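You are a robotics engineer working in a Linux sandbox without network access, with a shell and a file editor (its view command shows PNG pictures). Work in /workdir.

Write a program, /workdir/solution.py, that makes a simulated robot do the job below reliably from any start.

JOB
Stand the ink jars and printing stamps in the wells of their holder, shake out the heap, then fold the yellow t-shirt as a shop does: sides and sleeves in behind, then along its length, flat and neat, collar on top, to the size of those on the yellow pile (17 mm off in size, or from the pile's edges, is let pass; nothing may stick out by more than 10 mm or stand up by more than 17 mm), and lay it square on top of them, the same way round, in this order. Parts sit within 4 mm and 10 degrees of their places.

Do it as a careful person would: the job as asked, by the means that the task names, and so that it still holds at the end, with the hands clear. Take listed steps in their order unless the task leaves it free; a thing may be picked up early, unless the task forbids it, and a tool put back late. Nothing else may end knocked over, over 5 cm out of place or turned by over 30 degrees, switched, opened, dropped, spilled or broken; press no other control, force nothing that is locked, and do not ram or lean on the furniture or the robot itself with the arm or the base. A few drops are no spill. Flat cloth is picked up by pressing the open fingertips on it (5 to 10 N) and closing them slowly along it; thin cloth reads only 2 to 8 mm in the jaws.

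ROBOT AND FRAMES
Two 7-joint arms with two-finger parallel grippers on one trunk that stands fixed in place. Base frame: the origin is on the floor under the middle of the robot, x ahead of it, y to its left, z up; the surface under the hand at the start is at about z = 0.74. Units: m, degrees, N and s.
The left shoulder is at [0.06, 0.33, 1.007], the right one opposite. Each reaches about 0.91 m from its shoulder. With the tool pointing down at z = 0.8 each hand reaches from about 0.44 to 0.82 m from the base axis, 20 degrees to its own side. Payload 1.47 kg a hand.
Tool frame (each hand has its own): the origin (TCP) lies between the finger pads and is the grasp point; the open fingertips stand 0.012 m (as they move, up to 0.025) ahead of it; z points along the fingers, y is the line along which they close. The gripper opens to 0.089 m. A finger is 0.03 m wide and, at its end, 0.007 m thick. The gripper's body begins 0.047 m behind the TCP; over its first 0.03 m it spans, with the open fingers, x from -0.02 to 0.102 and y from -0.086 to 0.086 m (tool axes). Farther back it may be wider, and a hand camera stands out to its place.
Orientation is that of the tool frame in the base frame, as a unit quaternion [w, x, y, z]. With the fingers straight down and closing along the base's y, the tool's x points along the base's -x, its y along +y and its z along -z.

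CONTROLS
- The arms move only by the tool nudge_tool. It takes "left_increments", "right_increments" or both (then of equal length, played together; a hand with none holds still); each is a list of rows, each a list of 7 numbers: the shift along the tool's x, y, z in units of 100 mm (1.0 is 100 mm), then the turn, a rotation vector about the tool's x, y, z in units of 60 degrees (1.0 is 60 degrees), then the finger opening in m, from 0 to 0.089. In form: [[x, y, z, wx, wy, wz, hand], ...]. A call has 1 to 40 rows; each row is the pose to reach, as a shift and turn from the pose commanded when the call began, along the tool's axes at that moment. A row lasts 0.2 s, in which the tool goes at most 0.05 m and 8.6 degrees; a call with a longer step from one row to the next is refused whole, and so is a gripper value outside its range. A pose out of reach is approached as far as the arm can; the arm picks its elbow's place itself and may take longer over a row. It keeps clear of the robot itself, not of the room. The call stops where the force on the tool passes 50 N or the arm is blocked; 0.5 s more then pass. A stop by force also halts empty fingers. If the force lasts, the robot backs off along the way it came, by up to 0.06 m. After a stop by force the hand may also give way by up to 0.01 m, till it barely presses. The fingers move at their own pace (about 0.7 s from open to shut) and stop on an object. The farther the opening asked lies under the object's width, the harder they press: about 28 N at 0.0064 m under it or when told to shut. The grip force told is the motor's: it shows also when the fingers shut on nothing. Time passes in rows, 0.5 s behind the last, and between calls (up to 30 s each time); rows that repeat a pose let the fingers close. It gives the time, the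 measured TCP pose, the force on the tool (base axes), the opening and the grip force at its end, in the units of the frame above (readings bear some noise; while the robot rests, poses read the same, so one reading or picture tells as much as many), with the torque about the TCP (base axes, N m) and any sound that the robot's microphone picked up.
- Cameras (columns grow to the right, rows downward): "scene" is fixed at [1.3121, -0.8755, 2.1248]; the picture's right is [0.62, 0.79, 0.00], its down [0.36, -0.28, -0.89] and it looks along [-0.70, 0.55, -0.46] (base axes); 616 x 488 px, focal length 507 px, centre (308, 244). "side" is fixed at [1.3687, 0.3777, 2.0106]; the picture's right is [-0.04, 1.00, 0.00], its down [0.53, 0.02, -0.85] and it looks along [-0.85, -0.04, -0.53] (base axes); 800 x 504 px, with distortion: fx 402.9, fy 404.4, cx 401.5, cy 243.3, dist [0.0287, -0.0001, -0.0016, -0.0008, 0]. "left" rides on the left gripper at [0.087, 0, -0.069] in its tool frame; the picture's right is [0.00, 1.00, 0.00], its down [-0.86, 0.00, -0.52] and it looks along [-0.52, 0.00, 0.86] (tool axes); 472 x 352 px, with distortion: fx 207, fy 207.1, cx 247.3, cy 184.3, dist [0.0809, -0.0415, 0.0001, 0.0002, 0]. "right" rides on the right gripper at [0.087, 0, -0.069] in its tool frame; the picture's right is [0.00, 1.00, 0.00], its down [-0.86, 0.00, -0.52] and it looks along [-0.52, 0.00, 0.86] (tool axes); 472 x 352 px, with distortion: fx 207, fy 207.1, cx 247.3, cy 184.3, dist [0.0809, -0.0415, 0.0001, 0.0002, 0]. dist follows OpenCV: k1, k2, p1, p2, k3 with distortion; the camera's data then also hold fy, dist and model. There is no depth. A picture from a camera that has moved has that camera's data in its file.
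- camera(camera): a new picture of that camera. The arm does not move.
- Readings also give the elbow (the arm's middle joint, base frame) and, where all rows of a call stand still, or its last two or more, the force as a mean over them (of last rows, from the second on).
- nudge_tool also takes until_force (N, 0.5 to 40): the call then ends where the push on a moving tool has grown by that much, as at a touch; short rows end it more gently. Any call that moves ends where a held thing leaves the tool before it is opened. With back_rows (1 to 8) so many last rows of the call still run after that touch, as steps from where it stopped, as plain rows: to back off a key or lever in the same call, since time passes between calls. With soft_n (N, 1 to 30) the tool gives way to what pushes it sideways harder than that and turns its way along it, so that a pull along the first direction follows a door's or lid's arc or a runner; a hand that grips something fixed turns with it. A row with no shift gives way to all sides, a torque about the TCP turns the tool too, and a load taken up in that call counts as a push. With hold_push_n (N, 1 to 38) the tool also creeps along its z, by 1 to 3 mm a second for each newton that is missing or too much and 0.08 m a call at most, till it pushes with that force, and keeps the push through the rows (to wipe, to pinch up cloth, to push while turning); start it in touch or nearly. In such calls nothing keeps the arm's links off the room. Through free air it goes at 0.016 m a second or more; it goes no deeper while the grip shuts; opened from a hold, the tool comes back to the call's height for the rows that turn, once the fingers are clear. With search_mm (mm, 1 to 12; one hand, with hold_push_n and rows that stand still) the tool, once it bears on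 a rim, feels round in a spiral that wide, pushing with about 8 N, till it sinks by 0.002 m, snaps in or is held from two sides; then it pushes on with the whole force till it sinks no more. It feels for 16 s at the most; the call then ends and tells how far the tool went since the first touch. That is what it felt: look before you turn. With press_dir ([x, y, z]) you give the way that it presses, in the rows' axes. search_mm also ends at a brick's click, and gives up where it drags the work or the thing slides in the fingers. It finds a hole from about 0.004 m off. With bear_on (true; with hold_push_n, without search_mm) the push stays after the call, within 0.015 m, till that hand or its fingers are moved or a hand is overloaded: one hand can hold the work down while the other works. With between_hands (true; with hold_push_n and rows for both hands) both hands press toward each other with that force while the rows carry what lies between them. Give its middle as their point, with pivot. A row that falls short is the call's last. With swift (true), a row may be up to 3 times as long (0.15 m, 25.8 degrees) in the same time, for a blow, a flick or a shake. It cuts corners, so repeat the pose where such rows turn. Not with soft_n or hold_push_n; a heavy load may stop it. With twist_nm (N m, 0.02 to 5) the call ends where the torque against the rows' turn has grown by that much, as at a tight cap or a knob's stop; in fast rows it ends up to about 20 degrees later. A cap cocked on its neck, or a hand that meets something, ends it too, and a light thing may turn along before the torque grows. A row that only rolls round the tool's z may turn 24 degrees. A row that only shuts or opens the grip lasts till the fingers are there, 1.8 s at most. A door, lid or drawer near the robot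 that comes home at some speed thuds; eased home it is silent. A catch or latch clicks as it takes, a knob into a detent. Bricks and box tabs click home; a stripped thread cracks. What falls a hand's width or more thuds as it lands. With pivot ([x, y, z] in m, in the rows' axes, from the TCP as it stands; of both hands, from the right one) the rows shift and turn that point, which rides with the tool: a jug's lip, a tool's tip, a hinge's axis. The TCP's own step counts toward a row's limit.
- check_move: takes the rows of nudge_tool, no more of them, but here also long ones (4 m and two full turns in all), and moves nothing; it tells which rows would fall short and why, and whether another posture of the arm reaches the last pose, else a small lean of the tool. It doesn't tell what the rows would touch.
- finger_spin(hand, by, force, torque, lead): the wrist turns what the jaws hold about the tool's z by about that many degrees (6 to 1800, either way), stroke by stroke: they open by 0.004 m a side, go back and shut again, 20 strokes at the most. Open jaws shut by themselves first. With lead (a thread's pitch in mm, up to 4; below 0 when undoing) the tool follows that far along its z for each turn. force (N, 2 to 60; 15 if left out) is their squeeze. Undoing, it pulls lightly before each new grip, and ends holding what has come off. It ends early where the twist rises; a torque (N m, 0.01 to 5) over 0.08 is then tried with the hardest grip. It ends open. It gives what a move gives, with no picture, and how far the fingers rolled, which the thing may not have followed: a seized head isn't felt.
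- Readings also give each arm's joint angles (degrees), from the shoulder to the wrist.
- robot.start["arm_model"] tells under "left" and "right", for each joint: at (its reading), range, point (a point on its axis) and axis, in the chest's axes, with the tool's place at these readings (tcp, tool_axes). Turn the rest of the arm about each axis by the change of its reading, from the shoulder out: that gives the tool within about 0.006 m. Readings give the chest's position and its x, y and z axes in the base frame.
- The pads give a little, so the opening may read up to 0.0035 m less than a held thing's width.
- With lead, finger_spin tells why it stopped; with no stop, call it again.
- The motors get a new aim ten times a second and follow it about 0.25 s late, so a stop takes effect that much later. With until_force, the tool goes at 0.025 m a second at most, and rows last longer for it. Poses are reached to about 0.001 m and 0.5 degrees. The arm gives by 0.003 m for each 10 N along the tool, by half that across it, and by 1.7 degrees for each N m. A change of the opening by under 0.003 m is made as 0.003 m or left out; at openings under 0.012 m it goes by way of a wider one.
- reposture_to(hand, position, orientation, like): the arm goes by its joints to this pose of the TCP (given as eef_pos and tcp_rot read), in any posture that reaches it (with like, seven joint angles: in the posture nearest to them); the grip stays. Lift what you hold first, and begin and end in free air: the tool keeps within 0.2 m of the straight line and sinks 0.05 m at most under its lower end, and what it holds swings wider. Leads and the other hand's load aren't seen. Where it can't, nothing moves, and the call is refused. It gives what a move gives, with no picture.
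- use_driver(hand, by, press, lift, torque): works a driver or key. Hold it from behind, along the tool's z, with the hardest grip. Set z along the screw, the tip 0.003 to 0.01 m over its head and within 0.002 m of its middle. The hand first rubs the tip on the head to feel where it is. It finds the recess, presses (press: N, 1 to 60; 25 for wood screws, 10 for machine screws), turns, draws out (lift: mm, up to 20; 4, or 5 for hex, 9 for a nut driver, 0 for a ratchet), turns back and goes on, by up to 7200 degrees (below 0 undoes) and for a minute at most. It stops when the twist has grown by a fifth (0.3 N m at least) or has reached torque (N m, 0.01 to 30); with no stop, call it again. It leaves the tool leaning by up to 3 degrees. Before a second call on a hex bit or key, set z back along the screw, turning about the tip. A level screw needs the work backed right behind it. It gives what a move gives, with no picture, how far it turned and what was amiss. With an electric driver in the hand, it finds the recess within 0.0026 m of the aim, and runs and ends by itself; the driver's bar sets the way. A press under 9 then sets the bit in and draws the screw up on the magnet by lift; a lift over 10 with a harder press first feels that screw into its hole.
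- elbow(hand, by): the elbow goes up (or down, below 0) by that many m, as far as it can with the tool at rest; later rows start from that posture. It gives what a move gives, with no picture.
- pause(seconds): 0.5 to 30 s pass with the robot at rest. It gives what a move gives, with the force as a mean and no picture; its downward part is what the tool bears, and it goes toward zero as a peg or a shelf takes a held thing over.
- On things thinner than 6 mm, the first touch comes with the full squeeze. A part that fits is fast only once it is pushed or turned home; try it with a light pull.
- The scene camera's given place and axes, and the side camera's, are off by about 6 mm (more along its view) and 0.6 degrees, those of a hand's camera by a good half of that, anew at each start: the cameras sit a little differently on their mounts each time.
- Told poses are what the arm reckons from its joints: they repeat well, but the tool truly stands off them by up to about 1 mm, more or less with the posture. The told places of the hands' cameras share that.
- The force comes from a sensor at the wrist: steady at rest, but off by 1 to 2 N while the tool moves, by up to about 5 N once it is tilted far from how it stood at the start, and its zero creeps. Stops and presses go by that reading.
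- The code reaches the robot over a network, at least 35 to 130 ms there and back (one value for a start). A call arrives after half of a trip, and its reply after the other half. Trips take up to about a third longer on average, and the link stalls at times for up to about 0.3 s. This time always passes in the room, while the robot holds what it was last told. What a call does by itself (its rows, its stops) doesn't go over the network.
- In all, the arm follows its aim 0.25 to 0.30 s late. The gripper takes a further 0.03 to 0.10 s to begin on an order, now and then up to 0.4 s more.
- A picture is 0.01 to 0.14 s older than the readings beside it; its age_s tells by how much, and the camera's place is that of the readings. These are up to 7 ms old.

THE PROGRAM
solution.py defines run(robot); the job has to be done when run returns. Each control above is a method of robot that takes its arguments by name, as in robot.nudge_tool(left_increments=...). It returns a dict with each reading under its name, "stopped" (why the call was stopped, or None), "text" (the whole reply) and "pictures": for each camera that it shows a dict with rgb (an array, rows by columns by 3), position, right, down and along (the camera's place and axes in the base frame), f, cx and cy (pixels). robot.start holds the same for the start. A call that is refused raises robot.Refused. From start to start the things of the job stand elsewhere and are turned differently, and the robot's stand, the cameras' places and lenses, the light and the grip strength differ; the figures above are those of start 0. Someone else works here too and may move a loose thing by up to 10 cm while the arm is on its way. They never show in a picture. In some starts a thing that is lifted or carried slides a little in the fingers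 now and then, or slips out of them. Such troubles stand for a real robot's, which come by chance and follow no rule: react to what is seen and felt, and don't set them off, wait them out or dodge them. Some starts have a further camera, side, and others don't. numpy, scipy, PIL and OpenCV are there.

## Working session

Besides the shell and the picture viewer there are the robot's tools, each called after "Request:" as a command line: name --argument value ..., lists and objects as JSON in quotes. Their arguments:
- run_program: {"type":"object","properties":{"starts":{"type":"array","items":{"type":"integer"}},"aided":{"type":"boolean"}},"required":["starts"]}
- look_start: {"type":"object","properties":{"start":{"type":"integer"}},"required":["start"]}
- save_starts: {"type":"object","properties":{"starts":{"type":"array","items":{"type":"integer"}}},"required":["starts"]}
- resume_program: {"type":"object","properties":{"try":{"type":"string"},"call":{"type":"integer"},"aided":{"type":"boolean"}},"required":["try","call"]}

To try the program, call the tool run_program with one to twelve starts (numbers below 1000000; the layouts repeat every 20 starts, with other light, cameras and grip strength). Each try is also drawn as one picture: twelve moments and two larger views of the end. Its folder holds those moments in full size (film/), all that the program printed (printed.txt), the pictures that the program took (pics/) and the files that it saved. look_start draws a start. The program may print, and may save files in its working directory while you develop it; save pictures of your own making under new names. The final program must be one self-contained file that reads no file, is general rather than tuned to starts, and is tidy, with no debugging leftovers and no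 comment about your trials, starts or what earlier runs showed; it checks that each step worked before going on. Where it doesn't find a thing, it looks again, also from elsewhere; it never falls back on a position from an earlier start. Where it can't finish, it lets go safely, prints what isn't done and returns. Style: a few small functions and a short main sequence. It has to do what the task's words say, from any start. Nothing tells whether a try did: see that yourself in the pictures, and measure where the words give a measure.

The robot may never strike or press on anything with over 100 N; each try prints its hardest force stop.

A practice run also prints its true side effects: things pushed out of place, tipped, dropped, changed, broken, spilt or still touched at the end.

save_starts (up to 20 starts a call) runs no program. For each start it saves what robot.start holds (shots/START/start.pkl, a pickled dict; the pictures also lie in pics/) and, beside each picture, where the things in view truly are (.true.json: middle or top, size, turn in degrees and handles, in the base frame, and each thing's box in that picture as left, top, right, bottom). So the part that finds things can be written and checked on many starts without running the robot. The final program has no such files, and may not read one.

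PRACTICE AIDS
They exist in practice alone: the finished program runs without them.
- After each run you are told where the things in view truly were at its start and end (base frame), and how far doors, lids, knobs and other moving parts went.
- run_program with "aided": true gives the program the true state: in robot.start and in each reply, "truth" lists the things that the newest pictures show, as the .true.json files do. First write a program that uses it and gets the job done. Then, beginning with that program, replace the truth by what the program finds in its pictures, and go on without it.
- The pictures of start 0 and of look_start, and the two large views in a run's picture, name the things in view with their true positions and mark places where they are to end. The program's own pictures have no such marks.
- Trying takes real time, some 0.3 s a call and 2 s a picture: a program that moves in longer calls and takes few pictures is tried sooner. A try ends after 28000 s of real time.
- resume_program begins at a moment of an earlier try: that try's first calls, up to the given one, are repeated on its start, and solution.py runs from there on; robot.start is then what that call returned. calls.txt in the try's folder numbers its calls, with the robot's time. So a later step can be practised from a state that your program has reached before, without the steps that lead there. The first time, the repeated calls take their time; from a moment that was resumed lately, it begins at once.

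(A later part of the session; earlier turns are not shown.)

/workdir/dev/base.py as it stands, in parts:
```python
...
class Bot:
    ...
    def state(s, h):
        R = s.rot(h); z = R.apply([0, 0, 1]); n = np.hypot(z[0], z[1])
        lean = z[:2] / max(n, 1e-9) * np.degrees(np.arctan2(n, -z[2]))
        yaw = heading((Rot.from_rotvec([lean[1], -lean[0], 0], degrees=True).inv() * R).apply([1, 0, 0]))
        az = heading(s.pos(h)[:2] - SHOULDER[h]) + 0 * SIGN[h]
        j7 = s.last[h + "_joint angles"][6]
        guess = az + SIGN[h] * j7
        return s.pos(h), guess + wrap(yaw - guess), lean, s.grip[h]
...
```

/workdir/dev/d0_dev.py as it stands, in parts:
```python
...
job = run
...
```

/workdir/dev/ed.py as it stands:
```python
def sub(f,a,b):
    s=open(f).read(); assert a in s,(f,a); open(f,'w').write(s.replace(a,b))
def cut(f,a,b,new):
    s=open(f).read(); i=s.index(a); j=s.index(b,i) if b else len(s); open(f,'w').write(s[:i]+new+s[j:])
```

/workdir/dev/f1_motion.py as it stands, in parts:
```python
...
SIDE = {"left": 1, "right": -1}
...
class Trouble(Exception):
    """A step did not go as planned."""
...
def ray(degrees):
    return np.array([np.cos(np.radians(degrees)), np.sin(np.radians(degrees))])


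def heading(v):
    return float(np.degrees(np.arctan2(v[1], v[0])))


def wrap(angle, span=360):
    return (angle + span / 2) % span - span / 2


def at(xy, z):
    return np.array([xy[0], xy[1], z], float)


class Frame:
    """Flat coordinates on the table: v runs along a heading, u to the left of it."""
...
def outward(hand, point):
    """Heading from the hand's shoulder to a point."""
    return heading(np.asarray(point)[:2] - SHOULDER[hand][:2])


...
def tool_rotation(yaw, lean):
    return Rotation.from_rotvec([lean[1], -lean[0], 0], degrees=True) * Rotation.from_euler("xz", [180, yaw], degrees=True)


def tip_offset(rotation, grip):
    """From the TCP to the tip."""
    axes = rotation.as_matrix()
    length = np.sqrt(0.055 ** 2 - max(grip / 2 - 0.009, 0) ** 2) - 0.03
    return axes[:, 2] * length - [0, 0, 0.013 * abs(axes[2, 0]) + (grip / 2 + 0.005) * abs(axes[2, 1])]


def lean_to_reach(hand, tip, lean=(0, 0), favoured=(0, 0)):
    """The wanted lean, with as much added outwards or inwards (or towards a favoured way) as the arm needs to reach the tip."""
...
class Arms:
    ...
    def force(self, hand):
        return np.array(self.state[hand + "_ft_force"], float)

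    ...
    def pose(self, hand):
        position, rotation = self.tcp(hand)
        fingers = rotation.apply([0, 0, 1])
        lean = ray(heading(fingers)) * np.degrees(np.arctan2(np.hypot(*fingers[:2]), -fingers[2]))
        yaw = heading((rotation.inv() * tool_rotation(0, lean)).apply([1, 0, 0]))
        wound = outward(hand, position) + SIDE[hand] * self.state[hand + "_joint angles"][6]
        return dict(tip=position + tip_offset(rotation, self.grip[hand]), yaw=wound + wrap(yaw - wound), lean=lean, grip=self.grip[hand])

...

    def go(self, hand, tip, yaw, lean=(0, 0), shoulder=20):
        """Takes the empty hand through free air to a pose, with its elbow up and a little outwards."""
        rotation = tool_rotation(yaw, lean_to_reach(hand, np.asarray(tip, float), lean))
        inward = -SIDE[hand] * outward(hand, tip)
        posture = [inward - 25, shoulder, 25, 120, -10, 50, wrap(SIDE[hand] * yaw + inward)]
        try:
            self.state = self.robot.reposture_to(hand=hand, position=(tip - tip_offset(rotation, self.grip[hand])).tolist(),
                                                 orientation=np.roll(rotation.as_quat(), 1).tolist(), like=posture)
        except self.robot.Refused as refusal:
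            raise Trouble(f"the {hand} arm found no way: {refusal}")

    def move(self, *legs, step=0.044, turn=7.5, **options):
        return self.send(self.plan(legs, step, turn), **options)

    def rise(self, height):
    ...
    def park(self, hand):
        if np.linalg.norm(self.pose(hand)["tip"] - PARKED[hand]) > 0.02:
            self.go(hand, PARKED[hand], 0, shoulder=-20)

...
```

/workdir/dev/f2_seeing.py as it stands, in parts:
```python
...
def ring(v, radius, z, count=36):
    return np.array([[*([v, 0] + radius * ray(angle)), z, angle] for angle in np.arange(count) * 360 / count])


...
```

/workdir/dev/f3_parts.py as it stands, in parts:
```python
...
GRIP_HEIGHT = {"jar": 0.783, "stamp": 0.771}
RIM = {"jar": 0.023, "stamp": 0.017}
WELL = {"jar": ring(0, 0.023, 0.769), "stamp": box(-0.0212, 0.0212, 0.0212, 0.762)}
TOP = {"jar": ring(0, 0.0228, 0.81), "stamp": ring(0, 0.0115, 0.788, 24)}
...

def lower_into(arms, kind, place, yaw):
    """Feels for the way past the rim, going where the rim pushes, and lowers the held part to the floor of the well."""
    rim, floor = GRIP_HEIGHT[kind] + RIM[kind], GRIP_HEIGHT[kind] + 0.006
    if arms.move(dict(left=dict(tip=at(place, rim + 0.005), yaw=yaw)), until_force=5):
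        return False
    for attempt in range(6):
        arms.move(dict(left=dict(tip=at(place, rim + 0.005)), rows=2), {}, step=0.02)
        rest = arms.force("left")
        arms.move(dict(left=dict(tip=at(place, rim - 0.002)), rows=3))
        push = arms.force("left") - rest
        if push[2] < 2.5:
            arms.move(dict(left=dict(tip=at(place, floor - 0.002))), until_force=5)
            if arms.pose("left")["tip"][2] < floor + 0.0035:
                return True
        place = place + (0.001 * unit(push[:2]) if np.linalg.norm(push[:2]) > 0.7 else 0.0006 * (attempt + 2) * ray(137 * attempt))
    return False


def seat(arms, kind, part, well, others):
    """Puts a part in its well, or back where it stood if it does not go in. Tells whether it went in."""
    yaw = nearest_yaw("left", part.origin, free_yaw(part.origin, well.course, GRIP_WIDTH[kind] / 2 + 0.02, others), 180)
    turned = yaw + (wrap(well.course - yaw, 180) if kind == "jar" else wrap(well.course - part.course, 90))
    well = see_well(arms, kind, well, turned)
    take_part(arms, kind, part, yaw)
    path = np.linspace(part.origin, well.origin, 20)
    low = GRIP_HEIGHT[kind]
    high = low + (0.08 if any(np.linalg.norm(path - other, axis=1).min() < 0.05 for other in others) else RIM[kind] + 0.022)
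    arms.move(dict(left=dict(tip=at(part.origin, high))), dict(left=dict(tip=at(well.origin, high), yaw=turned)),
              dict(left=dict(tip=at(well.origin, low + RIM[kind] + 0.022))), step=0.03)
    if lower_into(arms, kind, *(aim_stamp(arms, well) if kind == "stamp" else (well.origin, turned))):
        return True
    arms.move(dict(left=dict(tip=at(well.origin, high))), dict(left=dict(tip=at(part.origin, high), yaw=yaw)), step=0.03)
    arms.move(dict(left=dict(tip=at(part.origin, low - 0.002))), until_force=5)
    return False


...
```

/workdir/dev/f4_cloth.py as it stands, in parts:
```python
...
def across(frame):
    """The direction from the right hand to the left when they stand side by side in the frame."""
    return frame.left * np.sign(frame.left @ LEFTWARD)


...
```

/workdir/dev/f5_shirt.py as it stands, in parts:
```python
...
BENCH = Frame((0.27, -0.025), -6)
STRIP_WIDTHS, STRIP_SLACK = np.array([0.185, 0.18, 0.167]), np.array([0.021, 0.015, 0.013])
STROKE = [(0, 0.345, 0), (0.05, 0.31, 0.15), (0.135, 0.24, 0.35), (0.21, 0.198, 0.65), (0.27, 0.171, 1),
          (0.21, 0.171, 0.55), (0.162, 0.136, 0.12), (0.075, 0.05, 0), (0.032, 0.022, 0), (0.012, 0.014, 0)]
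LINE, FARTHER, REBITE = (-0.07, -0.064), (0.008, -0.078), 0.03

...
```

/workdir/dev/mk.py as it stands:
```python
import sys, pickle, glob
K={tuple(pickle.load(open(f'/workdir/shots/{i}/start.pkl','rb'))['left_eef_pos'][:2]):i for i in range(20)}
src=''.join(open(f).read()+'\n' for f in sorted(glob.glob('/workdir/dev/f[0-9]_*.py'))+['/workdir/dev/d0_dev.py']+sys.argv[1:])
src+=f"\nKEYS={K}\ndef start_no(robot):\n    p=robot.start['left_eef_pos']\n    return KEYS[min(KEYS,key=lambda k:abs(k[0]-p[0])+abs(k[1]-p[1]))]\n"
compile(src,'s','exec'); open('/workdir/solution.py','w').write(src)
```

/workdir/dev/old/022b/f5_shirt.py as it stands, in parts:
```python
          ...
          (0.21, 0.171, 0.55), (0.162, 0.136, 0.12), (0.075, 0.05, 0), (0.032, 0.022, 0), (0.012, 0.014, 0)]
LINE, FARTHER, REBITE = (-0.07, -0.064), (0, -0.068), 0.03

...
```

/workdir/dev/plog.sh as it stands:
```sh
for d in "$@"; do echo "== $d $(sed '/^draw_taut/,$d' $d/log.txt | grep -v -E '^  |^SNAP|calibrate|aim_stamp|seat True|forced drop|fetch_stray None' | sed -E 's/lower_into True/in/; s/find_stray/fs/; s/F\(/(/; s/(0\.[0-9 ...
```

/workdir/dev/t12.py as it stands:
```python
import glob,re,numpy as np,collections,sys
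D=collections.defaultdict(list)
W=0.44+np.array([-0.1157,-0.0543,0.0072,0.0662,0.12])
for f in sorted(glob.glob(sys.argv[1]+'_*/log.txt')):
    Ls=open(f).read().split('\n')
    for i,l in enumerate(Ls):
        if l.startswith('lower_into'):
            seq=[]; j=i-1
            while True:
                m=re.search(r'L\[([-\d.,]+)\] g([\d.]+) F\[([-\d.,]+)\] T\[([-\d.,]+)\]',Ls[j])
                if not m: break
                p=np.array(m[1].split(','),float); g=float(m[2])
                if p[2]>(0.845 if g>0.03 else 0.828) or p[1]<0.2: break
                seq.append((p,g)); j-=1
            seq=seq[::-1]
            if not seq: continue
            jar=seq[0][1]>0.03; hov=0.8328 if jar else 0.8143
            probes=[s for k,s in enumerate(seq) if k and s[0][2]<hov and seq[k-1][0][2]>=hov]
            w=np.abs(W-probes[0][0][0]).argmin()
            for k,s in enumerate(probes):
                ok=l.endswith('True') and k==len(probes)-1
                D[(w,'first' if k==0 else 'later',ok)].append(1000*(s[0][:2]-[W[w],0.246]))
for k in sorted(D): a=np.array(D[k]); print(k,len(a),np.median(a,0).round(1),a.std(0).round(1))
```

```bash
cd /workdir/dev; python3 - <<'EOF'
from ed import *
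cut('f1_motion.py','    def go(','    def move(','''    def go(self, hand, tip, yaw, lean=(0, 0), shoulder=20):
        """Takes the empty hand through free air to a pose, with its elbow up and a little outwards, if need be by way of its own side."""
        for detour in (0, 0.05, 0.1):
            via = np.add(tip, [0, SIDE[hand] * detour, detour])
            rotation = tool_rotation(yaw, lean_to_reach(hand, via, lean))
            inward = -SIDE[hand] * outward(hand, via)
            posture = [inward - 25, shoulder, 25, 120, -10, 50, wrap(SIDE[hand] * yaw + inward)]
            with suppress(self.robot.Refused):
                self.state = self.robot.reposture_to(hand=hand, position=(via - tip_offset(rotation, self.grip[hand])).tolist(),
                                                     orientation=np.roll(rotation.as_quat(), 1).tolist(), like=posture)
                return detour and self.move({hand: dict(tip=tip, lean=lean)})
        raise Trouble(f"the {hand} arm found no way")

''')
sub('f1_motion.py','''                return detour and self.move({hand: dict(tip=tip, lean=lean)})
''','''                if detour:
                    self.move({hand: dict(tip=tip, lean=lean)})
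                return
''')
sub('f3_parts.py','WELL = {"jar": ring(0, 0.023, 0.769)','WELL = {"jar": ring(0, 0.023, 0.768)')
cut('f3_parts.py','def lower_into(','def seat(','''def lower_into(arms, kind, place, yaw):
    """Feels for the way past the rim, along a small spiral, and lowers the held part to the floor of the well."""
    rim, floor = GRIP_HEIGHT[kind] + RIM[kind], GRIP_HEIGHT[kind] + 0.006
    if arms.move(dict(left=dict(tip=at(place, rim + 0.005), yaw=yaw)), until_force=5):
        return False
    for attempt in range(8):
        aim = place + 0.0008 * np.sqrt(attempt) * ray(137 * attempt)
        arms.move(dict(left=dict(tip=at(aim, rim + 0.005)), rows=2), {}, step=0.02)
        rest = arms.force("left")[2]
        arms.move(dict(left=dict(tip=at(aim, rim - 0.002)), rows=3))
        if arms.force("left")[2] - rest < 2.5:
            arms.move(dict(left=dict(tip=at(aim, floor - 0.002))), until_force=5)
            if arms.pose("left")["tip"][2] < floor + 0.0035:
                return True
    return False


''')
sub('f5_shirt.py','np.array([0.185, 0.18, 0.167]), np.array([0.021, 0.015, 0.013])','np.array([0.185, 0.179, 0.17]), np.array([0.021, 0.016, 0.012])')
sub('f5_shirt.py','(0.008, -0.078), 0.03','(0, -0.068), 0.03')
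EOF
cat > e19.py <<'EOF'
def body(spy, n):
    if spy.start["t"] < 1:
        globals()["fold_shirt"] = lambda arms: None
        return job(spy)
    arms = Arms(spy); fr = Frame((0.2657, -0.0203), -7.1)
    r = arms.pose("right")["tip"]; tip = at(r[:2] + 0.136 * fr.left, 0.88); yaw = heading(-across(fr))
    raw = spy.r.reposture_to
    class R:
        def __getattr__(s, k): return getattr(spy, k)
        def reposture_to(s, **kw):
            try: return spy.reposture_to(**kw)
            except spy.Refused as e: print("refused", np.round(kw["position"], 3), str(e)[:120]); raise
    arms.robot = R()
    for k in range(3):
        try: arms.go("left", tip, yaw, -8 * fr.left); print("ok", np.round(arms.pose("left")["tip"] - tip, 4), np.round(arms.state["left_joint angles"]))
        except Trouble as e: print(e)
        arms.park("left")
EOF
python3 mk.py e19.py; grep -n -m1 "" ../runs/024_start209/calls.txt; sed -n 217,221p ../runs/024_start209/calls.txt | cut -c1-200
```

```text
1:1 3.3 s reposture_to
217 363.4 s reposture_to
218 363.5 s camera
219 366.6 s reposture_to
220 368.6 s nudge_tool
221 369.6 s nudge_tool
```

Request:
run_program --starts '[117,119,101,205,206,207,114,209,210,211,118,214]' --aided true

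```text
start 117: the program ran to its end; ended at 210 s after 140 calls; force stops 0; side effects: none; picture: runs/025_start117/film.png
truly, at the start (base frame, m): fabric ink jar middle [0.315, 0.128, 0.775], turned -90.0 degrees; fabric ink jar middle [0.383, 0.14, 0.775], turned -90.0 degrees; fabric ink jar middle [0.451, 0.128, 0.775], turned -90.0 degrees; printing stamp middle [0.516, 0.133, 0.767], turned -90.0 degrees; printing stamp middle [0.572, 0.133, 0.767], turned -90.0 degrees; yellow t-shirt middle [0.323, -0.133, 0.772], its own corners (two of the hem, then the upper outer ends) [[0.244, -0.137, 0.741], [0.316, -0.128, 0.741], [0.372, -0.231, 0.741], [0.268, -0.056, 0.741]], the middle of its top edge [0.407, -0.155, 0.745], 21% lying open; ink holder middle [0.44, 0.246, 0.757], turned -90.0 degrees; ink board middle [0.44, 0.188, 0.748], turned -90.0 degrees
truly, at the end (base frame, m): fabric ink jar middle [0.324, 0.246, 0.781], turned -91.0 degrees; fabric ink jar middle [0.384, 0.245, 0.781], turned -90.0 degrees; fabric ink jar middle [0.447, 0.245, 0.781], turned -91.0 degrees; printing stamp middle [0.508, 0.246, 0.773], turned -90.0 degrees; printing stamp middle [0.561, 0.245, 0.773], turned -89.0 degrees; yellow t-shirt middle [0.323, -0.133, 0.772], its own corners (two of the hem, then the upper outer ends) [[0.244, -0.137, 0.741], [0.316, -0.128, 0.741], [0.372, -0.231, 0.741], [0.268, -0.056, 0.741]], the middle of its top edge [0.407, -0.155, 0.745], 21% lying open; ink board middle [0.441, 0.188, 0.748], turned -90.0 degrees; ink holder middle [0.441, 0.246, 0.757], turned -90.0 degrees; folded yellow t-shirt middle [0.533, -0.637, 0.771], turned -59.0 degrees; folded yellow t-shirt middle [0.529, -0.639, 0.75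], turned -62.0 degrees

start 119: the program ran to its end; ended at 221 s after 149 calls; force stops 0; side effects: none; picture: runs/025_start119/film.png
truly, at the start (base frame, m): fabric ink jar middle [0.315, 0.128, 0.775], turned -90.0 degrees; fabric ink jar middle [0.383, 0.14, 0.775], turned -90.0 degrees; fabric ink jar middle [0.451, 0.128, 0.775], turned -90.0 degrees; printing stamp middle [0.516, 0.133, 0.767], turned -90.0 degrees; printing stamp middle [0.572, 0.133, 0.767], turned -90.0 degrees; yellow t-shirt middle [0.317, -0.151, 0.772], its own corners (two of the hem, then the upper outer ends) [[0.396, -0.147, 0.741], [0.324, -0.156, 0.741], [0.268, -0.053, 0.741], [0.372, -0.228, 0.741]], the middle of its top edge [0.233, -0.129, 0.745], 21% lying open; ink holder middle [0.44, 0.246, 0.757], turned -90.0 degrees; ink board middle [0.44, 0.188, 0.748], turned -90.0 degrees
truly, at the end (base frame, m): fabric ink jar middle [0.321, 0.245, 0.781], turned -90.0 degrees; fabric ink jar middle [0.383, 0.244, 0.781], turned -89.0 degrees; fabric ink jar middle [0.446, 0.245, 0.781], turned -90.0 degrees; printing stamp middle [0.506, 0.245, 0.773], turned -88.0 degrees; printing stamp middle [0.56, 0.245, 0.773], turned -89.0 degrees; yellow t-shirt middle [0.317, -0.151, 0.772], its own corners (two of the hem, then the upper outer ends) [[0.396, -0.147, 0.741], [0.324, -0.156, 0.741], [0.268, -0.053, 0.741], [0.372, -0.228, 0.741]], the middle of its top edge [0.233, -0.129, 0.745], 21% lying open; ink holder middle [0.439, 0.245, 0.757], turned -90.0 degrees; ink board middle [0.44, 0.188, 0.748], turned -90.0 degrees; folded yellow t-shirt middle [0.544, -0.655, 0.771], turned -96.0 degrees; folded yellow t-shirt middle [0.542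, -0.657, 0.75], turned -99.0 degrees

start 101: the program ran to its end; ended at 157 s after 100 calls; force stops 0; side effects: none; picture: runs/025_start101/film.png
truly, at the start (base frame, m): fabric ink jar middle [0.315, 0.128, 0.775], turned -90.0 degrees; fabric ink jar middle [0.383, 0.14, 0.775], turned -90.0 degrees; fabric ink jar middle [0.451, 0.128, 0.775], turned -90.0 degrees; printing stamp middle [0.516, 0.133, 0.767], turned -90.0 degrees; printing stamp middle [0.572, 0.133, 0.767], turned -90.0 degrees; yellow t-shirt middle [0.323, -0.133, 0.772], its own corners (two of the hem, then the upper outer ends) [[0.244, -0.138, 0.741], [0.316, -0.129, 0.741], [0.372, -0.231, 0.741], [0.268, -0.056, 0.741]], the middle of its top edge [0.407, -0.155, 0.745], 21% lying open; ink holder middle [0.44, 0.246, 0.757], turned -90.0 degrees; ink board middle [0.44, 0.188, 0.748], turned -90.0 degrees
truly, at the end (base frame, m): fabric ink jar middle [0.323, 0.245, 0.781], turned -90.0 degrees; fabric ink jar middle [0.386, 0.245, 0.781], turned -90.0 degrees; fabric ink jar middle [0.447, 0.245, 0.781], turned -90.0 degrees; printing stamp middle [0.507, 0.245, 0.773], turned -88.0 degrees; printing stamp middle [0.562, 0.246, 0.773], turned -89.0 degrees; yellow t-shirt middle [0.323, -0.133, 0.772], its own corners (two of the hem, then the upper outer ends) [[0.244, -0.138, 0.741], [0.316, -0.129, 0.741], [0.372, -0.231, 0.741], [0.268, -0.056, 0.741]], the middle of its top edge [0.407, -0.155, 0.745], 21% lying open; ink board middle [0.44, 0.188, 0.748], turned -90.0 degrees; ink holder middle [0.44, 0.246, 0.757], turned -90.0 degrees; folded yellow t-shirt middle [0.603, -0.646, 0.771], turned -63.0 degrees; folded yellow t-shirt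 middle [0.599, -0.647, 0.75], turned -65.0 degrees

start 205: the program ran to its end; ended at 152 s after 100 calls; force stops 0; side effects: none; picture: runs/025_start205/film.png
truly, at the start (base frame, m): fabric ink jar middle [0.315, 0.128, 0.775], turned -90.0 degrees; fabric ink jar middle [0.383, 0.14, 0.775], turned -90.0 degrees; fabric ink jar middle [0.451, 0.128, 0.775], turned -90.0 degrees; printing stamp middle [0.516, 0.133, 0.767], turned -90.0 degrees; printing stamp middle [0.572, 0.133, 0.767], turned -90.0 degrees; yellow t-shirt middle [0.323, -0.133, 0.772], its own corners (two of the hem, then the upper outer ends) [[0.244, -0.137, 0.741], [0.316, -0.128, 0.741], [0.372, -0.231, 0.741], [0.268, -0.056, 0.741]], the middle of its top edge [0.407, -0.155, 0.745], 21% lying open; ink holder middle [0.44, 0.246, 0.757], turned -90.0 degrees; ink board middle [0.44, 0.188, 0.748], turned -90.0 degrees
truly, at the end (base frame, m): fabric ink jar middle [0.324, 0.246, 0.781], turned -90.0 degrees; fabric ink jar middle [0.384, 0.247, 0.781], turned -90.0 degrees; fabric ink jar middle [0.447, 0.246, 0.781], turned -90.0 degrees; printing stamp middle [0.508, 0.246, 0.773], turned -89.0 degrees; printing stamp middle [0.562, 0.246, 0.773], turned -90.0 degrees; yellow t-shirt middle [0.323, -0.133, 0.772], its own corners (two of the hem, then the upper outer ends) [[0.244, -0.137, 0.741], [0.316, -0.128, 0.741], [0.372, -0.231, 0.741], [0.268, -0.056, 0.741]], the middle of its top edge [0.407, -0.155, 0.745], 21% lying open; ink board middle [0.44, 0.188, 0.748], turned -90.0 degrees; ink holder middle [0.44, 0.246, 0.757], turned -90.0 degrees; folded yellow t-shirt middle [0.57, -0.721, 0.771], turned -101.0 degrees; folded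 yellow t-shirt middle [0.568, -0.722, 0.75], turned -103.0 degrees

start 206: the program ran to its end; ended at 196 s after 133 calls; force stops 0; side effects: none; picture: runs/025_start206/film.png
truly, at the start (base frame, m): fabric ink jar middle [0.315, 0.128, 0.775], turned -90.0 degrees; fabric ink jar middle [0.383, 0.14, 0.775], turned -90.0 degrees; fabric ink jar middle [0.451, 0.128, 0.775], turned -90.0 degrees; printing stamp middle [0.516, 0.133, 0.767], turned -90.0 degrees; printing stamp middle [0.572, 0.133, 0.767], turned -90.0 degrees; yellow t-shirt middle [0.323, -0.133, 0.772], its own corners (two of the hem, then the upper outer ends) [[0.244, -0.138, 0.741], [0.316, -0.129, 0.741], [0.372, -0.231, 0.741], [0.268, -0.056, 0.741]], the middle of its top edge [0.407, -0.155, 0.745], 21% lying open; ink holder middle [0.44, 0.246, 0.757], turned -90.0 degrees; ink board middle [0.44, 0.188, 0.748], turned -90.0 degrees
truly, at the end (base frame, m): fabric ink jar middle [0.323, 0.246, 0.781], turned -90.0 degrees; fabric ink jar middle [0.384, 0.246, 0.781], turned -90.0 degrees; fabric ink jar middle [0.446, 0.246, 0.781], turned -90.0 degrees; printing stamp middle [0.506, 0.246, 0.773], turned -90.0 degrees; printing stamp middle [0.56, 0.245, 0.773], turned -90.0 degrees; yellow t-shirt middle [0.323, -0.133, 0.772], its own corners (two of the hem, then the upper outer ends) [[0.244, -0.138, 0.741], [0.316, -0.129, 0.741], [0.372, -0.231, 0.741], [0.268, -0.056, 0.741]], the middle of its top edge [0.407, -0.155, 0.745], 21% lying open; ink board middle [0.441, 0.188, 0.748], turned -90.0 degrees; ink holder middle [0.438, 0.246, 0.757], turned -90.0 degrees; folded yellow t-shirt middle [0.515, -0.738, 0.771], turned -90.0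 degrees; folded yellow t-shirt middle [0.513, -0.735, 0.75], turned -93.0 degrees

start 207: the program ran to its end; ended at 163 s after 102 calls; force stops 0; side effects: none; picture: runs/025_start207/film.png
truly, at the start (base frame, m): fabric ink jar middle [0.315, 0.128, 0.775], turned -90.0 degrees; fabric ink jar middle [0.383, 0.14, 0.775], turned -90.0 degrees; fabric ink jar middle [0.451, 0.128, 0.775], turned -90.0 degrees; printing stamp middle [0.516, 0.133, 0.767], turned -90.0 degrees; printing stamp middle [0.572, 0.133, 0.767], turned -90.0 degrees; yellow t-shirt middle [0.317, -0.151, 0.772], its own corners (two of the hem, then the upper outer ends) [[0.396, -0.147, 0.741], [0.324, -0.156, 0.741], [0.268, -0.053, 0.741], [0.372, -0.228, 0.741]], the middle of its top edge [0.233, -0.129, 0.745], 21% lying open; ink holder middle [0.44, 0.246, 0.757], turned -90.0 degrees; ink board middle [0.44, 0.188, 0.748], turned -90.0 degrees
truly, at the end (base frame, m): fabric ink jar middle [0.324, 0.246, 0.781], turned -90.0 degrees; fabric ink jar middle [0.386, 0.245, 0.781], turned -90.0 degrees; fabric ink jar middle [0.448, 0.245, 0.781], turned -90.0 degrees; printing stamp middle [0.506, 0.245, 0.773], turned -90.0 degrees; printing stamp middle [0.561, 0.246, 0.773], turned -90.0 degrees; yellow t-shirt middle [0.317, -0.151, 0.772], its own corners (two of the hem, then the upper outer ends) [[0.396, -0.147, 0.741], [0.324, -0.156, 0.741], [0.268, -0.053, 0.741], [0.372, -0.228, 0.741]], the middle of its top edge [0.233, -0.129, 0.745], 21% lying open; ink board middle [0.44, 0.188, 0.748], turned -90.0 degrees; ink holder middle [0.44, 0.246, 0.757], turned -90.0 degrees; folded yellow t-shirt middle [0.451, -0.678, 0.771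], turned -106.0 degrees; folded yellow t-shirt middle [0.449, -0.675, 0.75], turned -108.0 degrees

start 114: the program ran to its end; ended at 163 s after 103 calls; force stops 0; side effects: none; picture: runs/025_start114/film.png
truly, at the start (base frame, m): fabric ink jar middle [0.315, 0.128, 0.775], turned -90.0 degrees; fabric ink jar middle [0.383, 0.14, 0.775], turned -90.0 degrees; fabric ink jar middle [0.451, 0.128, 0.775], turned -90.0 degrees; printing stamp middle [0.516, 0.133, 0.767], turned -90.0 degrees; printing stamp middle [0.572, 0.133, 0.767], turned -90.0 degrees; yellow t-shirt middle [0.317, -0.151, 0.772], its own corners (two of the hem, then the upper outer ends) [[0.396, -0.147, 0.741], [0.324, -0.156, 0.741], [0.268, -0.053, 0.741], [0.372, -0.228, 0.741]], the middle of its top edge [0.233, -0.129, 0.745], 21% lying open; ink holder middle [0.44, 0.246, 0.757], turned -90.0 degrees; ink board middle [0.44, 0.188, 0.748], turned -90.0 degrees
truly, at the end (base frame, m): fabric ink jar middle [0.323, 0.246, 0.781], turned -90.0 degrees; fabric ink jar middle [0.384, 0.246, 0.781], turned -90.0 degrees; fabric ink jar middle [0.447, 0.246, 0.781], turned -90.0 degrees; printing stamp middle [0.508, 0.245, 0.773], turned -89.0 degrees; printing stamp middle [0.561, 0.245, 0.773], turned -89.0 degrees; yellow t-shirt middle [0.317, -0.151, 0.772], its own corners (two of the hem, then the upper outer ends) [[0.396, -0.147, 0.741], [0.324, -0.156, 0.741], [0.268, -0.053, 0.741], [0.372, -0.228, 0.741]], the middle of its top edge [0.233, -0.129, 0.745], 21% lying open; ink board middle [0.44, 0.188, 0.748], turned -90.0 degrees; ink holder middle [0.44, 0.245, 0.757], turned -90.0 degrees; folded yellow t-shirt middle [0.476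, -0.648, 0.771], turned -86.0 degrees; folded yellow t-shirt middle [0.477, -0.643, 0.75], turned -88.0 degrees

start 209: the program ran to its end; ended at 157 s after 103 calls; force stops 0; side effects: none; picture: runs/025_start209/film.png
truly, at the start (base frame, m): fabric ink jar middle [0.315, 0.128, 0.775], turned -90.0 degrees; fabric ink jar middle [0.383, 0.14, 0.775], turned -90.0 degrees; fabric ink jar middle [0.451, 0.128, 0.775], turned -90.0 degrees; printing stamp middle [0.516, 0.133, 0.767], turned -90.0 degrees; printing stamp middle [0.572, 0.133, 0.767], turned -90.0 degrees; yellow t-shirt middle [0.317, -0.151, 0.772], its own corners (two of the hem, then the upper outer ends) [[0.396, -0.147, 0.741], [0.324, -0.156, 0.741], [0.268, -0.053, 0.741], [0.372, -0.228, 0.741]], the middle of its top edge [0.233, -0.129, 0.745], 21% lying open; ink holder middle [0.44, 0.246, 0.757], turned -90.0 degrees; ink board middle [0.44, 0.188, 0.748], turned -90.0 degrees
truly, at the end (base frame, m): fabric ink jar middle [0.322, 0.246, 0.781], turned -90.0 degrees; fabric ink jar middle [0.384, 0.246, 0.781], turned -90.0 degrees; fabric ink jar middle [0.448, 0.246, 0.781], turned -90.0 degrees; printing stamp middle [0.507, 0.246, 0.773], turned -88.0 degrees; printing stamp middle [0.561, 0.245, 0.773], turned -89.0 degrees; yellow t-shirt middle [0.317, -0.151, 0.772], its own corners (two of the hem, then the upper outer ends) [[0.396, -0.147, 0.741], [0.324, -0.156, 0.741], [0.268, -0.053, 0.741], [0.372, -0.228, 0.741]], the middle of its top edge [0.233, -0.129, 0.745], 21% lying open; ink board middle [0.44, 0.188, 0.748], turned -90.0 degrees; ink holder middle [0.44, 0.246, 0.757], turned -90.0 degrees; folded yellow t-shirt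 middle [0.621, -0.659, 0.771], turned -109.0 degrees; folded yellow t-shirt middle [0.619, -0.654, 0.75], turned -111.0 degrees

start 210: the program ran to its end; ended at 157 s after 100 calls; force stops 0; side effects: none; picture: runs/025_start210/film.png
truly, at the start (base frame, m): fabric ink jar middle [0.315, 0.128, 0.775], turned -90.0 degrees; fabric ink jar middle [0.383, 0.14, 0.775], turned -90.0 degrees; fabric ink jar middle [0.451, 0.128, 0.775], turned -90.0 degrees; printing stamp middle [0.516, 0.133, 0.767], turned -90.0 degrees; printing stamp middle [0.572, 0.133, 0.767], turned -90.0 degrees; yellow t-shirt middle [0.317, -0.151, 0.772], its own corners (two of the hem, then the upper outer ends) [[0.396, -0.147, 0.741], [0.324, -0.156, 0.741], [0.268, -0.053, 0.741], [0.372, -0.228, 0.741]], the middle of its top edge [0.233, -0.129, 0.745], 21% lying open; ink holder middle [0.44, 0.246, 0.757], turned -90.0 degrees; ink board middle [0.44, 0.188, 0.748], turned -90.0 degrees
truly, at the end (base frame, m): fabric ink jar middle [0.323, 0.246, 0.781], turned -89.0 degrees; fabric ink jar middle [0.384, 0.246, 0.781], turned -90.0 degrees; fabric ink jar middle [0.448, 0.245, 0.781], turned -91.0 degrees; printing stamp middle [0.507, 0.246, 0.773], turned -90.0 degrees; printing stamp middle [0.561, 0.245, 0.773], turned -90.0 degrees; yellow t-shirt middle [0.317, -0.151, 0.772], its own corners (two of the hem, then the upper outer ends) [[0.396, -0.147, 0.741], [0.324, -0.156, 0.741], [0.268, -0.053, 0.741], [0.372, -0.228, 0.741]], the middle of its top edge [0.233, -0.129, 0.745], 21% lying open; ink board middle [0.44, 0.188, 0.748], turned -90.0 degrees; ink holder middle [0.44, 0.246, 0.757], turned -90.0 degrees; folded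 yellow t-shirt middle [0.645, -0.7, 0.771], turned -103.0 degrees; folded yellow t-shirt middle [0.643, -0.699, 0.75], turned -106.0 degrees

start 211: the program ran to its end; ended at 156 s after 100 calls; force stops 0; side effects: none; picture: runs/025_start211/film.png
truly, at the start (base frame, m): fabric ink jar middle [0.315, 0.128, 0.775], turned -90.0 degrees; fabric ink jar middle [0.383, 0.14, 0.775], turned -90.0 degrees; fabric ink jar middle [0.451, 0.128, 0.775], turned -90.0 degrees; printing stamp middle [0.516, 0.133, 0.767], turned -90.0 degrees; printing stamp middle [0.572, 0.133, 0.767], turned -90.0 degrees; yellow t-shirt middle [0.323, -0.133, 0.772], its own corners (two of the hem, then the upper outer ends) [[0.244, -0.138, 0.741], [0.316, -0.129, 0.741], [0.372, -0.231, 0.741], [0.268, -0.056, 0.741]], the middle of its top edge [0.407, -0.155, 0.745], 21% lying open; ink holder middle [0.44, 0.246, 0.757], turned -90.0 degrees; ink board middle [0.44, 0.188, 0.748], turned -90.0 degrees
truly, at the end (base frame, m): fabric ink jar middle [0.324, 0.245, 0.781], turned -90.0 degrees; fabric ink jar middle [0.385, 0.246, 0.781], turned -90.0 degrees; fabric ink jar middle [0.447, 0.245, 0.781], turned -90.0 degrees; printing stamp middle [0.507, 0.246, 0.773], turned -90.0 degrees; printing stamp middle [0.56, 0.246, 0.773], turned -91.0 degrees; yellow t-shirt middle [0.323, -0.133, 0.772], its own corners (two of the hem, then the upper outer ends) [[0.244, -0.138, 0.741], [0.316, -0.129, 0.741], [0.372, -0.231, 0.741], [0.268, -0.056, 0.741]], the middle of its top edge [0.407, -0.155, 0.745], 21% lying open; ink board middle [0.44, 0.188, 0.748], turned -90.0 degrees; ink holder middle [0.44, 0.246, 0.757], turned -90.0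 degrees; folded yellow t-shirt middle [0.595, -0.762, 0.771], turned -88.0 degrees; folded yellow t-shirt middle [0.593, -0.759, 0.75], turned -91.0 degrees

start 118: the program ran to its end; ended at 202 s after 138 calls; force stops 0; side effects: none; picture: runs/025_start118/film.png
truly, at the start (base frame, m): fabric ink jar middle [0.315, 0.128, 0.775], turned -90.0 degrees; fabric ink jar middle [0.383, 0.14, 0.775], turned -90.0 degrees; fabric ink jar middle [0.451, 0.128, 0.775], turned -90.0 degrees; printing stamp middle [0.516, 0.133, 0.767], turned -90.0 degrees; printing stamp middle [0.572, 0.133, 0.767], turned -90.0 degrees; yellow t-shirt middle [0.317, -0.151, 0.772], its own corners (two of the hem, then the upper outer ends) [[0.396, -0.147, 0.741], [0.324, -0.156, 0.741], [0.268, -0.053, 0.741], [0.372, -0.228, 0.741]], the middle of its top edge [0.233, -0.129, 0.745], 21% lying open; ink holder middle [0.44, 0.246, 0.757], turned -90.0 degrees; ink board middle [0.44, 0.188, 0.748], turned -90.0 degrees
truly, at the end (base frame, m): fabric ink jar middle [0.324, 0.248, 0.781], turned -90.0 degrees; fabric ink jar middle [0.386, 0.248, 0.781], turned -89.0 degrees; fabric ink jar middle [0.448, 0.248, 0.781], turned -90.0 degrees; printing stamp middle [0.506, 0.249, 0.773], turned -89.0 degrees; printing stamp middle [0.561, 0.248, 0.773], turned -88.0 degrees; yellow t-shirt middle [0.317, -0.151, 0.772], its own corners (two of the hem, then the upper outer ends) [[0.396, -0.147, 0.741], [0.324, -0.156, 0.741], [0.268, -0.053, 0.741], [0.372, -0.228, 0.741]], the middle of its top edge [0.233, -0.129, 0.745], 21% lying open; ink board middle [0.44, 0.188, 0.748], turned -90.0 degrees; ink holder middle [0.44, 0.247, 0.757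], turned -89.0 degrees; folded yellow t-shirt middle [0.486, -0.719, 0.771], turned -108.0 degrees; folded yellow t-shirt middle [0.484, -0.715, 0.75], turned -110.0 degrees

start 214: the program ran to its end; ended at 183 s after 123 calls; force stops 0; side effects: none; picture: runs/025_start214/film.png
truly, at the start (base frame, m): fabric ink jar middle [0.315, 0.128, 0.775], turned -90.0 degrees; fabric ink jar middle [0.383, 0.14, 0.775], turned -90.0 degrees; fabric ink jar middle [0.451, 0.128, 0.775], turned -90.0 degrees; printing stamp middle [0.516, 0.133, 0.767], turned -90.0 degrees; printing stamp middle [0.572, 0.133, 0.767], turned -90.0 degrees; yellow t-shirt middle [0.317, -0.151, 0.772], its own corners (two of the hem, then the upper outer ends) [[0.396, -0.147, 0.741], [0.324, -0.156, 0.741], [0.268, -0.053, 0.741], [0.372, -0.228, 0.741]], the middle of its top edge [0.233, -0.129, 0.745], 21% lying open; ink holder middle [0.44, 0.246, 0.757], turned -90.0 degrees; ink board middle [0.44, 0.188, 0.748], turned -90.0 degrees
truly, at the end (base frame, m): fabric ink jar middle [0.325, 0.245, 0.781], turned -90.0 degrees; fabric ink jar middle [0.387, 0.245, 0.781], turned -92.0 degrees; fabric ink jar middle [0.448, 0.246, 0.781], turned -91.0 degrees; printing stamp middle [0.508, 0.245, 0.773], turned -90.0 degrees; printing stamp middle [0.561, 0.246, 0.773], turned -91.0 degrees; yellow t-shirt middle [0.317, -0.151, 0.772], its own corners (two of the hem, then the upper outer ends) [[0.396, -0.147, 0.741], [0.324, -0.156, 0.741], [0.268, -0.053, 0.741], [0.372, -0.228, 0.741]], the middle of its top edge [0.233, -0.129, 0.745], 21% lying open; ink board middle [0.44, 0.188, 0.748], turned -90.0 degrees; ink holder middle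 [0.44, 0.246, 0.757], turned -90.0 degrees; folded yellow t-shirt middle [0.476, -0.648, 0.771], turned -86.0 degrees; folded yellow t-shirt middle [0.477, -0.642, 0.75], turned -88.0 degrees
```

Request:
resume_program --try "024_start209" --call 219 --aided true

```text
start 209: the program ran to its end; ended at 381 s after 8 calls; force stops 0; side effects: tee pile was pushed out of place; picture: runs/026_start209/film.png
truly, at the start (base frame, m): fabric ink jar middle [0.315, 0.128, 0.775], turned -90.0 degrees; fabric ink jar middle [0.383, 0.14, 0.775], turned -90.0 degrees; fabric ink jar middle [0.451, 0.128, 0.775], turned -90.0 degrees; printing stamp middle [0.516, 0.133, 0.767], turned -90.0 degrees; printing stamp middle [0.572, 0.133, 0.767], turned -90.0 degrees; yellow t-shirt middle [0.317, -0.151, 0.772], its own corners (two of the hem, then the upper outer ends) [[0.396, -0.147, 0.741], [0.324, -0.156, 0.741], [0.268, -0.053, 0.741], [0.372, -0.228, 0.741]], the middle of its top edge [0.233, -0.129, 0.745], 21% lying open; ink holder middle [0.44, 0.246, 0.757], turned -90.0 degrees; ink board middle [0.44, 0.188, 0.748], turned -90.0 degrees
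truly, at the end (base frame, m): fabric ink jar middle [0.321, 0.246, 0.781], turned -94.0 degrees; fabric ink jar middle [0.384, 0.246, 0.781], turned -90.0 degrees; fabric ink jar middle [0.447, 0.245, 0.781], turned -90.0 degrees; printing stamp middle [0.506, 0.245, 0.773], turned -91.0 degrees; printing stamp middle [0.56, 0.245, 0.773], turned -91.0 degrees; yellow t-shirt middle [0.487, -0.051, 0.748], its own corners (two of the hem, then the upper outer ends) [[0.262, 0.006, 0.742], [0.259, -0.066, 0.743], [0.608, -0.04, 0.745], [0.571, -0.128, 0.741]], the middle of its top edge [0.681, -0.075, 0.742], 51% lying open; folded yellow t-shirt middle [0.566, -0.346, 0.771], turned -49.0 degrees; folded yellow t-shirt middle [0.563, -0.353, 0.75], turned -52.0 degrees; ink holder middle [0.439, 0.246, 0.757], turned -90.0 degrees; ink board middle [0.44, 0.188, 0.748], turned -90.0 degrees
refused [0.471 0.027 0.901] it found no way there; nothing moved
ok [-0.0013 -0.0006 -0.0006] [ 18.  10.  16. 118.   6.  49. -66.]
ok [ 0.0001 -0.0007  0.0001] [  1.  11.  34. 118.   1.  49. -64.]
ok [ 0.0006 -0.0006 -0.    ] [  4.  11.  31. 118.   2.  49. -64.]
```

```bash
cd /workdir/runs; sh ../dev/plog.sh 025_*; python3 ../dev/t12.py 025; for s in 117 119 206 118; do echo == $s; grep -m1 -B29 "lower_into False" 025_start$s/log.txt | cut -c1-175 | sed -E 's/ q\[.*//; s/stopped in row (.) .*\] L/STOP\1] L/; s/ [0-9]+s t=[0-9.]+//; s/ g0.0[0-9]+//' | grep -E "aim|STOP|,0.8(1[0-3]|2[89]|3[01])" | paste - - ; done
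```

```text
== 025_start101 in|
== 025_start114 in|
== 025_start117 in|lower_into False|seat False|in|
== 025_start118 in|lower_into False|seat False|in|
== 025_start119 in|lower_into False|seat False|in|T seat 128 stopped in row 4 (left hand): the held thing left|in|
== 025_start205 in|
== 025_start206 in|lower_into False|seat False|in|
== 025_start207 in|
== 025_start209 in|
== 025_start210 in|
== 025_start211 in|
== 025_start214 T seat 20 the fingers met something beside the jar|in|
(np.int64(0), 'first', False) 1 [ 0.2 -1.6] [0. 0.]
(np.int64(0), 'first', True) 11 [-1.1 -0.6] [0.7 0.9]
(np.int64(0), 'later', True) 1 [ 0.2 -0.5] [0. 0.]
(np.int64(1), 'first', True) 12 [-0.6 -0.5] [0.8 0.9]
(np.int64(2), 'first', False) 1 [ 1.7 -0.7] [0. 0.]
(np.int64(2), 'first', True) 11 [-0.3 -0.4] [0.8 0.8]
(np.int64(2), 'later', True) 1 [ 0.9 -0.7] [0. 0.]
(np.int64(3), 'first', False) 4 [ 0.4 -0.5] [0.9 1.2]
(np.int64(3), 'first', True) 10 [-0.4  0.6] [1.1 0.7]
(np.int64(3), 'later', False) 13 [-0.3 -0.8] [0.9 1.6]
(np.int64(3), 'later', True) 2 [-0.5 -0.9] [1.5 0.6]
(np.int64(4), 'first', False) 4 [0.1 1.2] [1.2 1.1]
(np.int64(4), 'first', True) 10 [0.1 0.3] [0.6 0.9]
(np.int64(4), 'later', False) 14 [-0.8  1.1] [1.2 1.2]
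(np.int64(4), 'later', True) 2 [0.  0.9] [1.6 1.5]
== 117
aim_stamp ([0.56   0.2463],0.3771)	  [61 ] L[0.5603,0.2468,0.8118] F[-1.3,-0.7,2.0] T[0.08,0.0,0.02]
  [62 STOP1] L[0.5599,0.2466,0.8105] F[-0.3,-0.1,-0.7] T[0.02,-0.04,0.0]	  [64 ] L[0.5592,0.2468,0.8105] F[-0.4,-0.4,-0.2] T[0.05,-0.05,0.0]
  [65 STOP1] L[0.5593,0.2463,0.8094] F[-0.1,-0.2,-0.2] T[0.04,-0.01,0.0]	  [67 ] L[0.5604,0.2457,0.8103] F[0.0,0.0,-0.2] T[0.01,0.0,0.0]
  [68 STOP1] L[0.5606,0.2455,0.8087] F[-0.7,-0.2,-0.7] T[0.02,-0.08,0.01]	  [70 ] L[0.5611,0.2469,0.8108] F[-0.1,-0.2,-0.4] T[0.02,0.0,0.0]
  [71 STOP1] L[0.5608,0.2467,0.8081] F[-0.2,0.1,-0.2] T[-0.01,0.02,0.0]	  [73 ] L[0.5592,0.2467,0.8116] F[0.0,0.2,-0.4] T[-0.03,0.01,0.0]
  [74 STOP1] L[0.5586,0.2467,0.8072] F[-0.2,-0.2,-0.4] T[0.03,-0.02,0.0]	  [76 ] L[0.5608,0.2458,0.8103] F[-0.1,-0.1,-0.5] T[0.0,-0.02,0.0]
  [77 STOP1] L[0.5614,0.2458,0.8074] F[-0.6,-0.2,0.5] T[0.03,0.02,0.0]	  [79 ] L[0.5617,0.2477,0.8137] F[0.6,-1.8,4.0] T[0.1,0.02,0.0]
  [81 ] L[0.5587,0.2454,0.8101] F[0.0,0.0,-0.5] T[0.02,0.02,0.0]	  [82 STOP1] L[0.5585,0.2456,0.8078] F[-0.6,0.2,0.5] T[0.01,0.01,-0.01]
== 119
aim_stamp ([0.5055 0.2459],1.9071)	  [43 ] L[0.5062,0.2463,0.8119] F[-0.3,0.4,2.1] T[-0.02,0.01,0.0]
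  [45 ] L[0.5057,0.2465,0.8128] F[0.1,0.7,1.2] T[-0.03,0.02,0.0]	  [46 STOP1] L[0.5055,0.2459,0.8109] F[0.7,0.2,-0.7] T[-0.03,-0.06,-0.01]
  [48 ] L[0.5059,0.2451,0.8114] F[0.5,0.2,-0.5] T[0.0,-0.03,0.0]	  [49 STOP1] L[0.5058,0.2446,0.8099] F[-0.3,0.5,0.8] T[-0.03,-0.02,0.01]
  [51 ] L[0.5064,0.2471,0.8113] F[0.0,0.1,-0.3] T[-0.02,0.0,0.0]	  [52 STOP1] L[0.5065,0.2469,0.8092] F[-0.2,0.4,0.4] T[-0.02,0.02,0.0]
  [56 ] L[0.5086,0.2448,0.8125] F[0.1,0.2,3.2] T[0.06,0.06,-0.01]	  [58 ] L[0.505,0.2483,0.8125] F[-0.1,0.1,3.5] T[0.01,0.08,0.01]
  [60 ] L[0.5051,0.2438,0.8123] F[-0.7,0.6,3.9] T[-0.01,0.08,-0.01]	
== 206
aim_stamp ([0.5065 0.2449],-14.5031)	  [43 ] L[0.5069,0.2446,0.8136] F[0.4,-0.1,5.3] T[0.09,0.0,0.04]
  [45 ] L[0.5055,0.2457,0.8139] F[-1.1,0.4,4.1] T[0.04,0.05,0.01]	  [51 ] L[0.5066,0.2456,0.8136] F[0.6,2.2,4.9] T[0.18,-0.04,0.01]
  [53 ] L[0.5064,0.243,0.8137] F[-6.1,-0.8,8.3] T[0.01,0.12,0.03]	  [55 ] L[0.5067,0.2473,0.8139] F[-2.1,0.9,4.7] T[0.05,-0.03,0.02]
  [57 ] L[0.5057,0.2428,0.8134] F[-1.0,-0.5,5.5] T[-0.01,0.03,0.03]	
== 118
aim_stamp ([0.5588 0.2482],-5.5462)	  [61 ] L[0.5587,0.2479,0.8125] F[-0.2,0.5,2.6] T[0.01,0.03,0.01]
  [63 ] L[0.5583,0.249,0.8125] F[1.2,0.2,1.7] T[0.03,-0.09,-0.01]	  [64 STOP1] L[0.5579,0.2483,0.812] F[-0.3,0.2,0.3] T[-0.04,-0.02,0.01]
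  [66 ] L[0.5587,0.2472,0.8111] F[-0.3,-0.2,1.3] T[-0.01,-0.04,0.01]	  [67 STOP1] L[0.5597,0.2467,0.8107] F[0.4,-1.3,0.2] T[-0.13,-0.04,-0.02]
  [69 ] L[0.5599,0.2488,0.813] F[-2.0,0.4,4.1] T[0.05,0.03,0.05]	  [71 ] L[0.5576,0.2475,0.8113] F[0.0,-0.1,0.7] T[-0.01,-0.01,0.01]
  [72 STOP1] L[0.5576,0.2466,0.8102] F[0.5,-1.3,0.3] T[-0.1,0.02,-0.01]	  [74 ] L[0.5602,0.2476,0.8114] F[-0.1,-0.2,1.1] T[-0.03,0.01,0.01]
  [75 STOP1] L[0.5602,0.2468,0.8084] F[0.4,-1.0,0.1] T[-0.11,-0.01,0.01]	  [77 ] L[0.5589,0.2497,0.8133] F[-1.9,0.4,3.8] T[0.08,0.02,0.05]
  [79 ] L[0.5581,0.2467,0.8116] F[0.2,0.4,-0.3] T[-0.01,0.0,0.02]	  [80 STOP1] L[0.558,0.247,0.8088] F[0.1,0.4,0.3] T[-0.01,-0.02,0.01]
```

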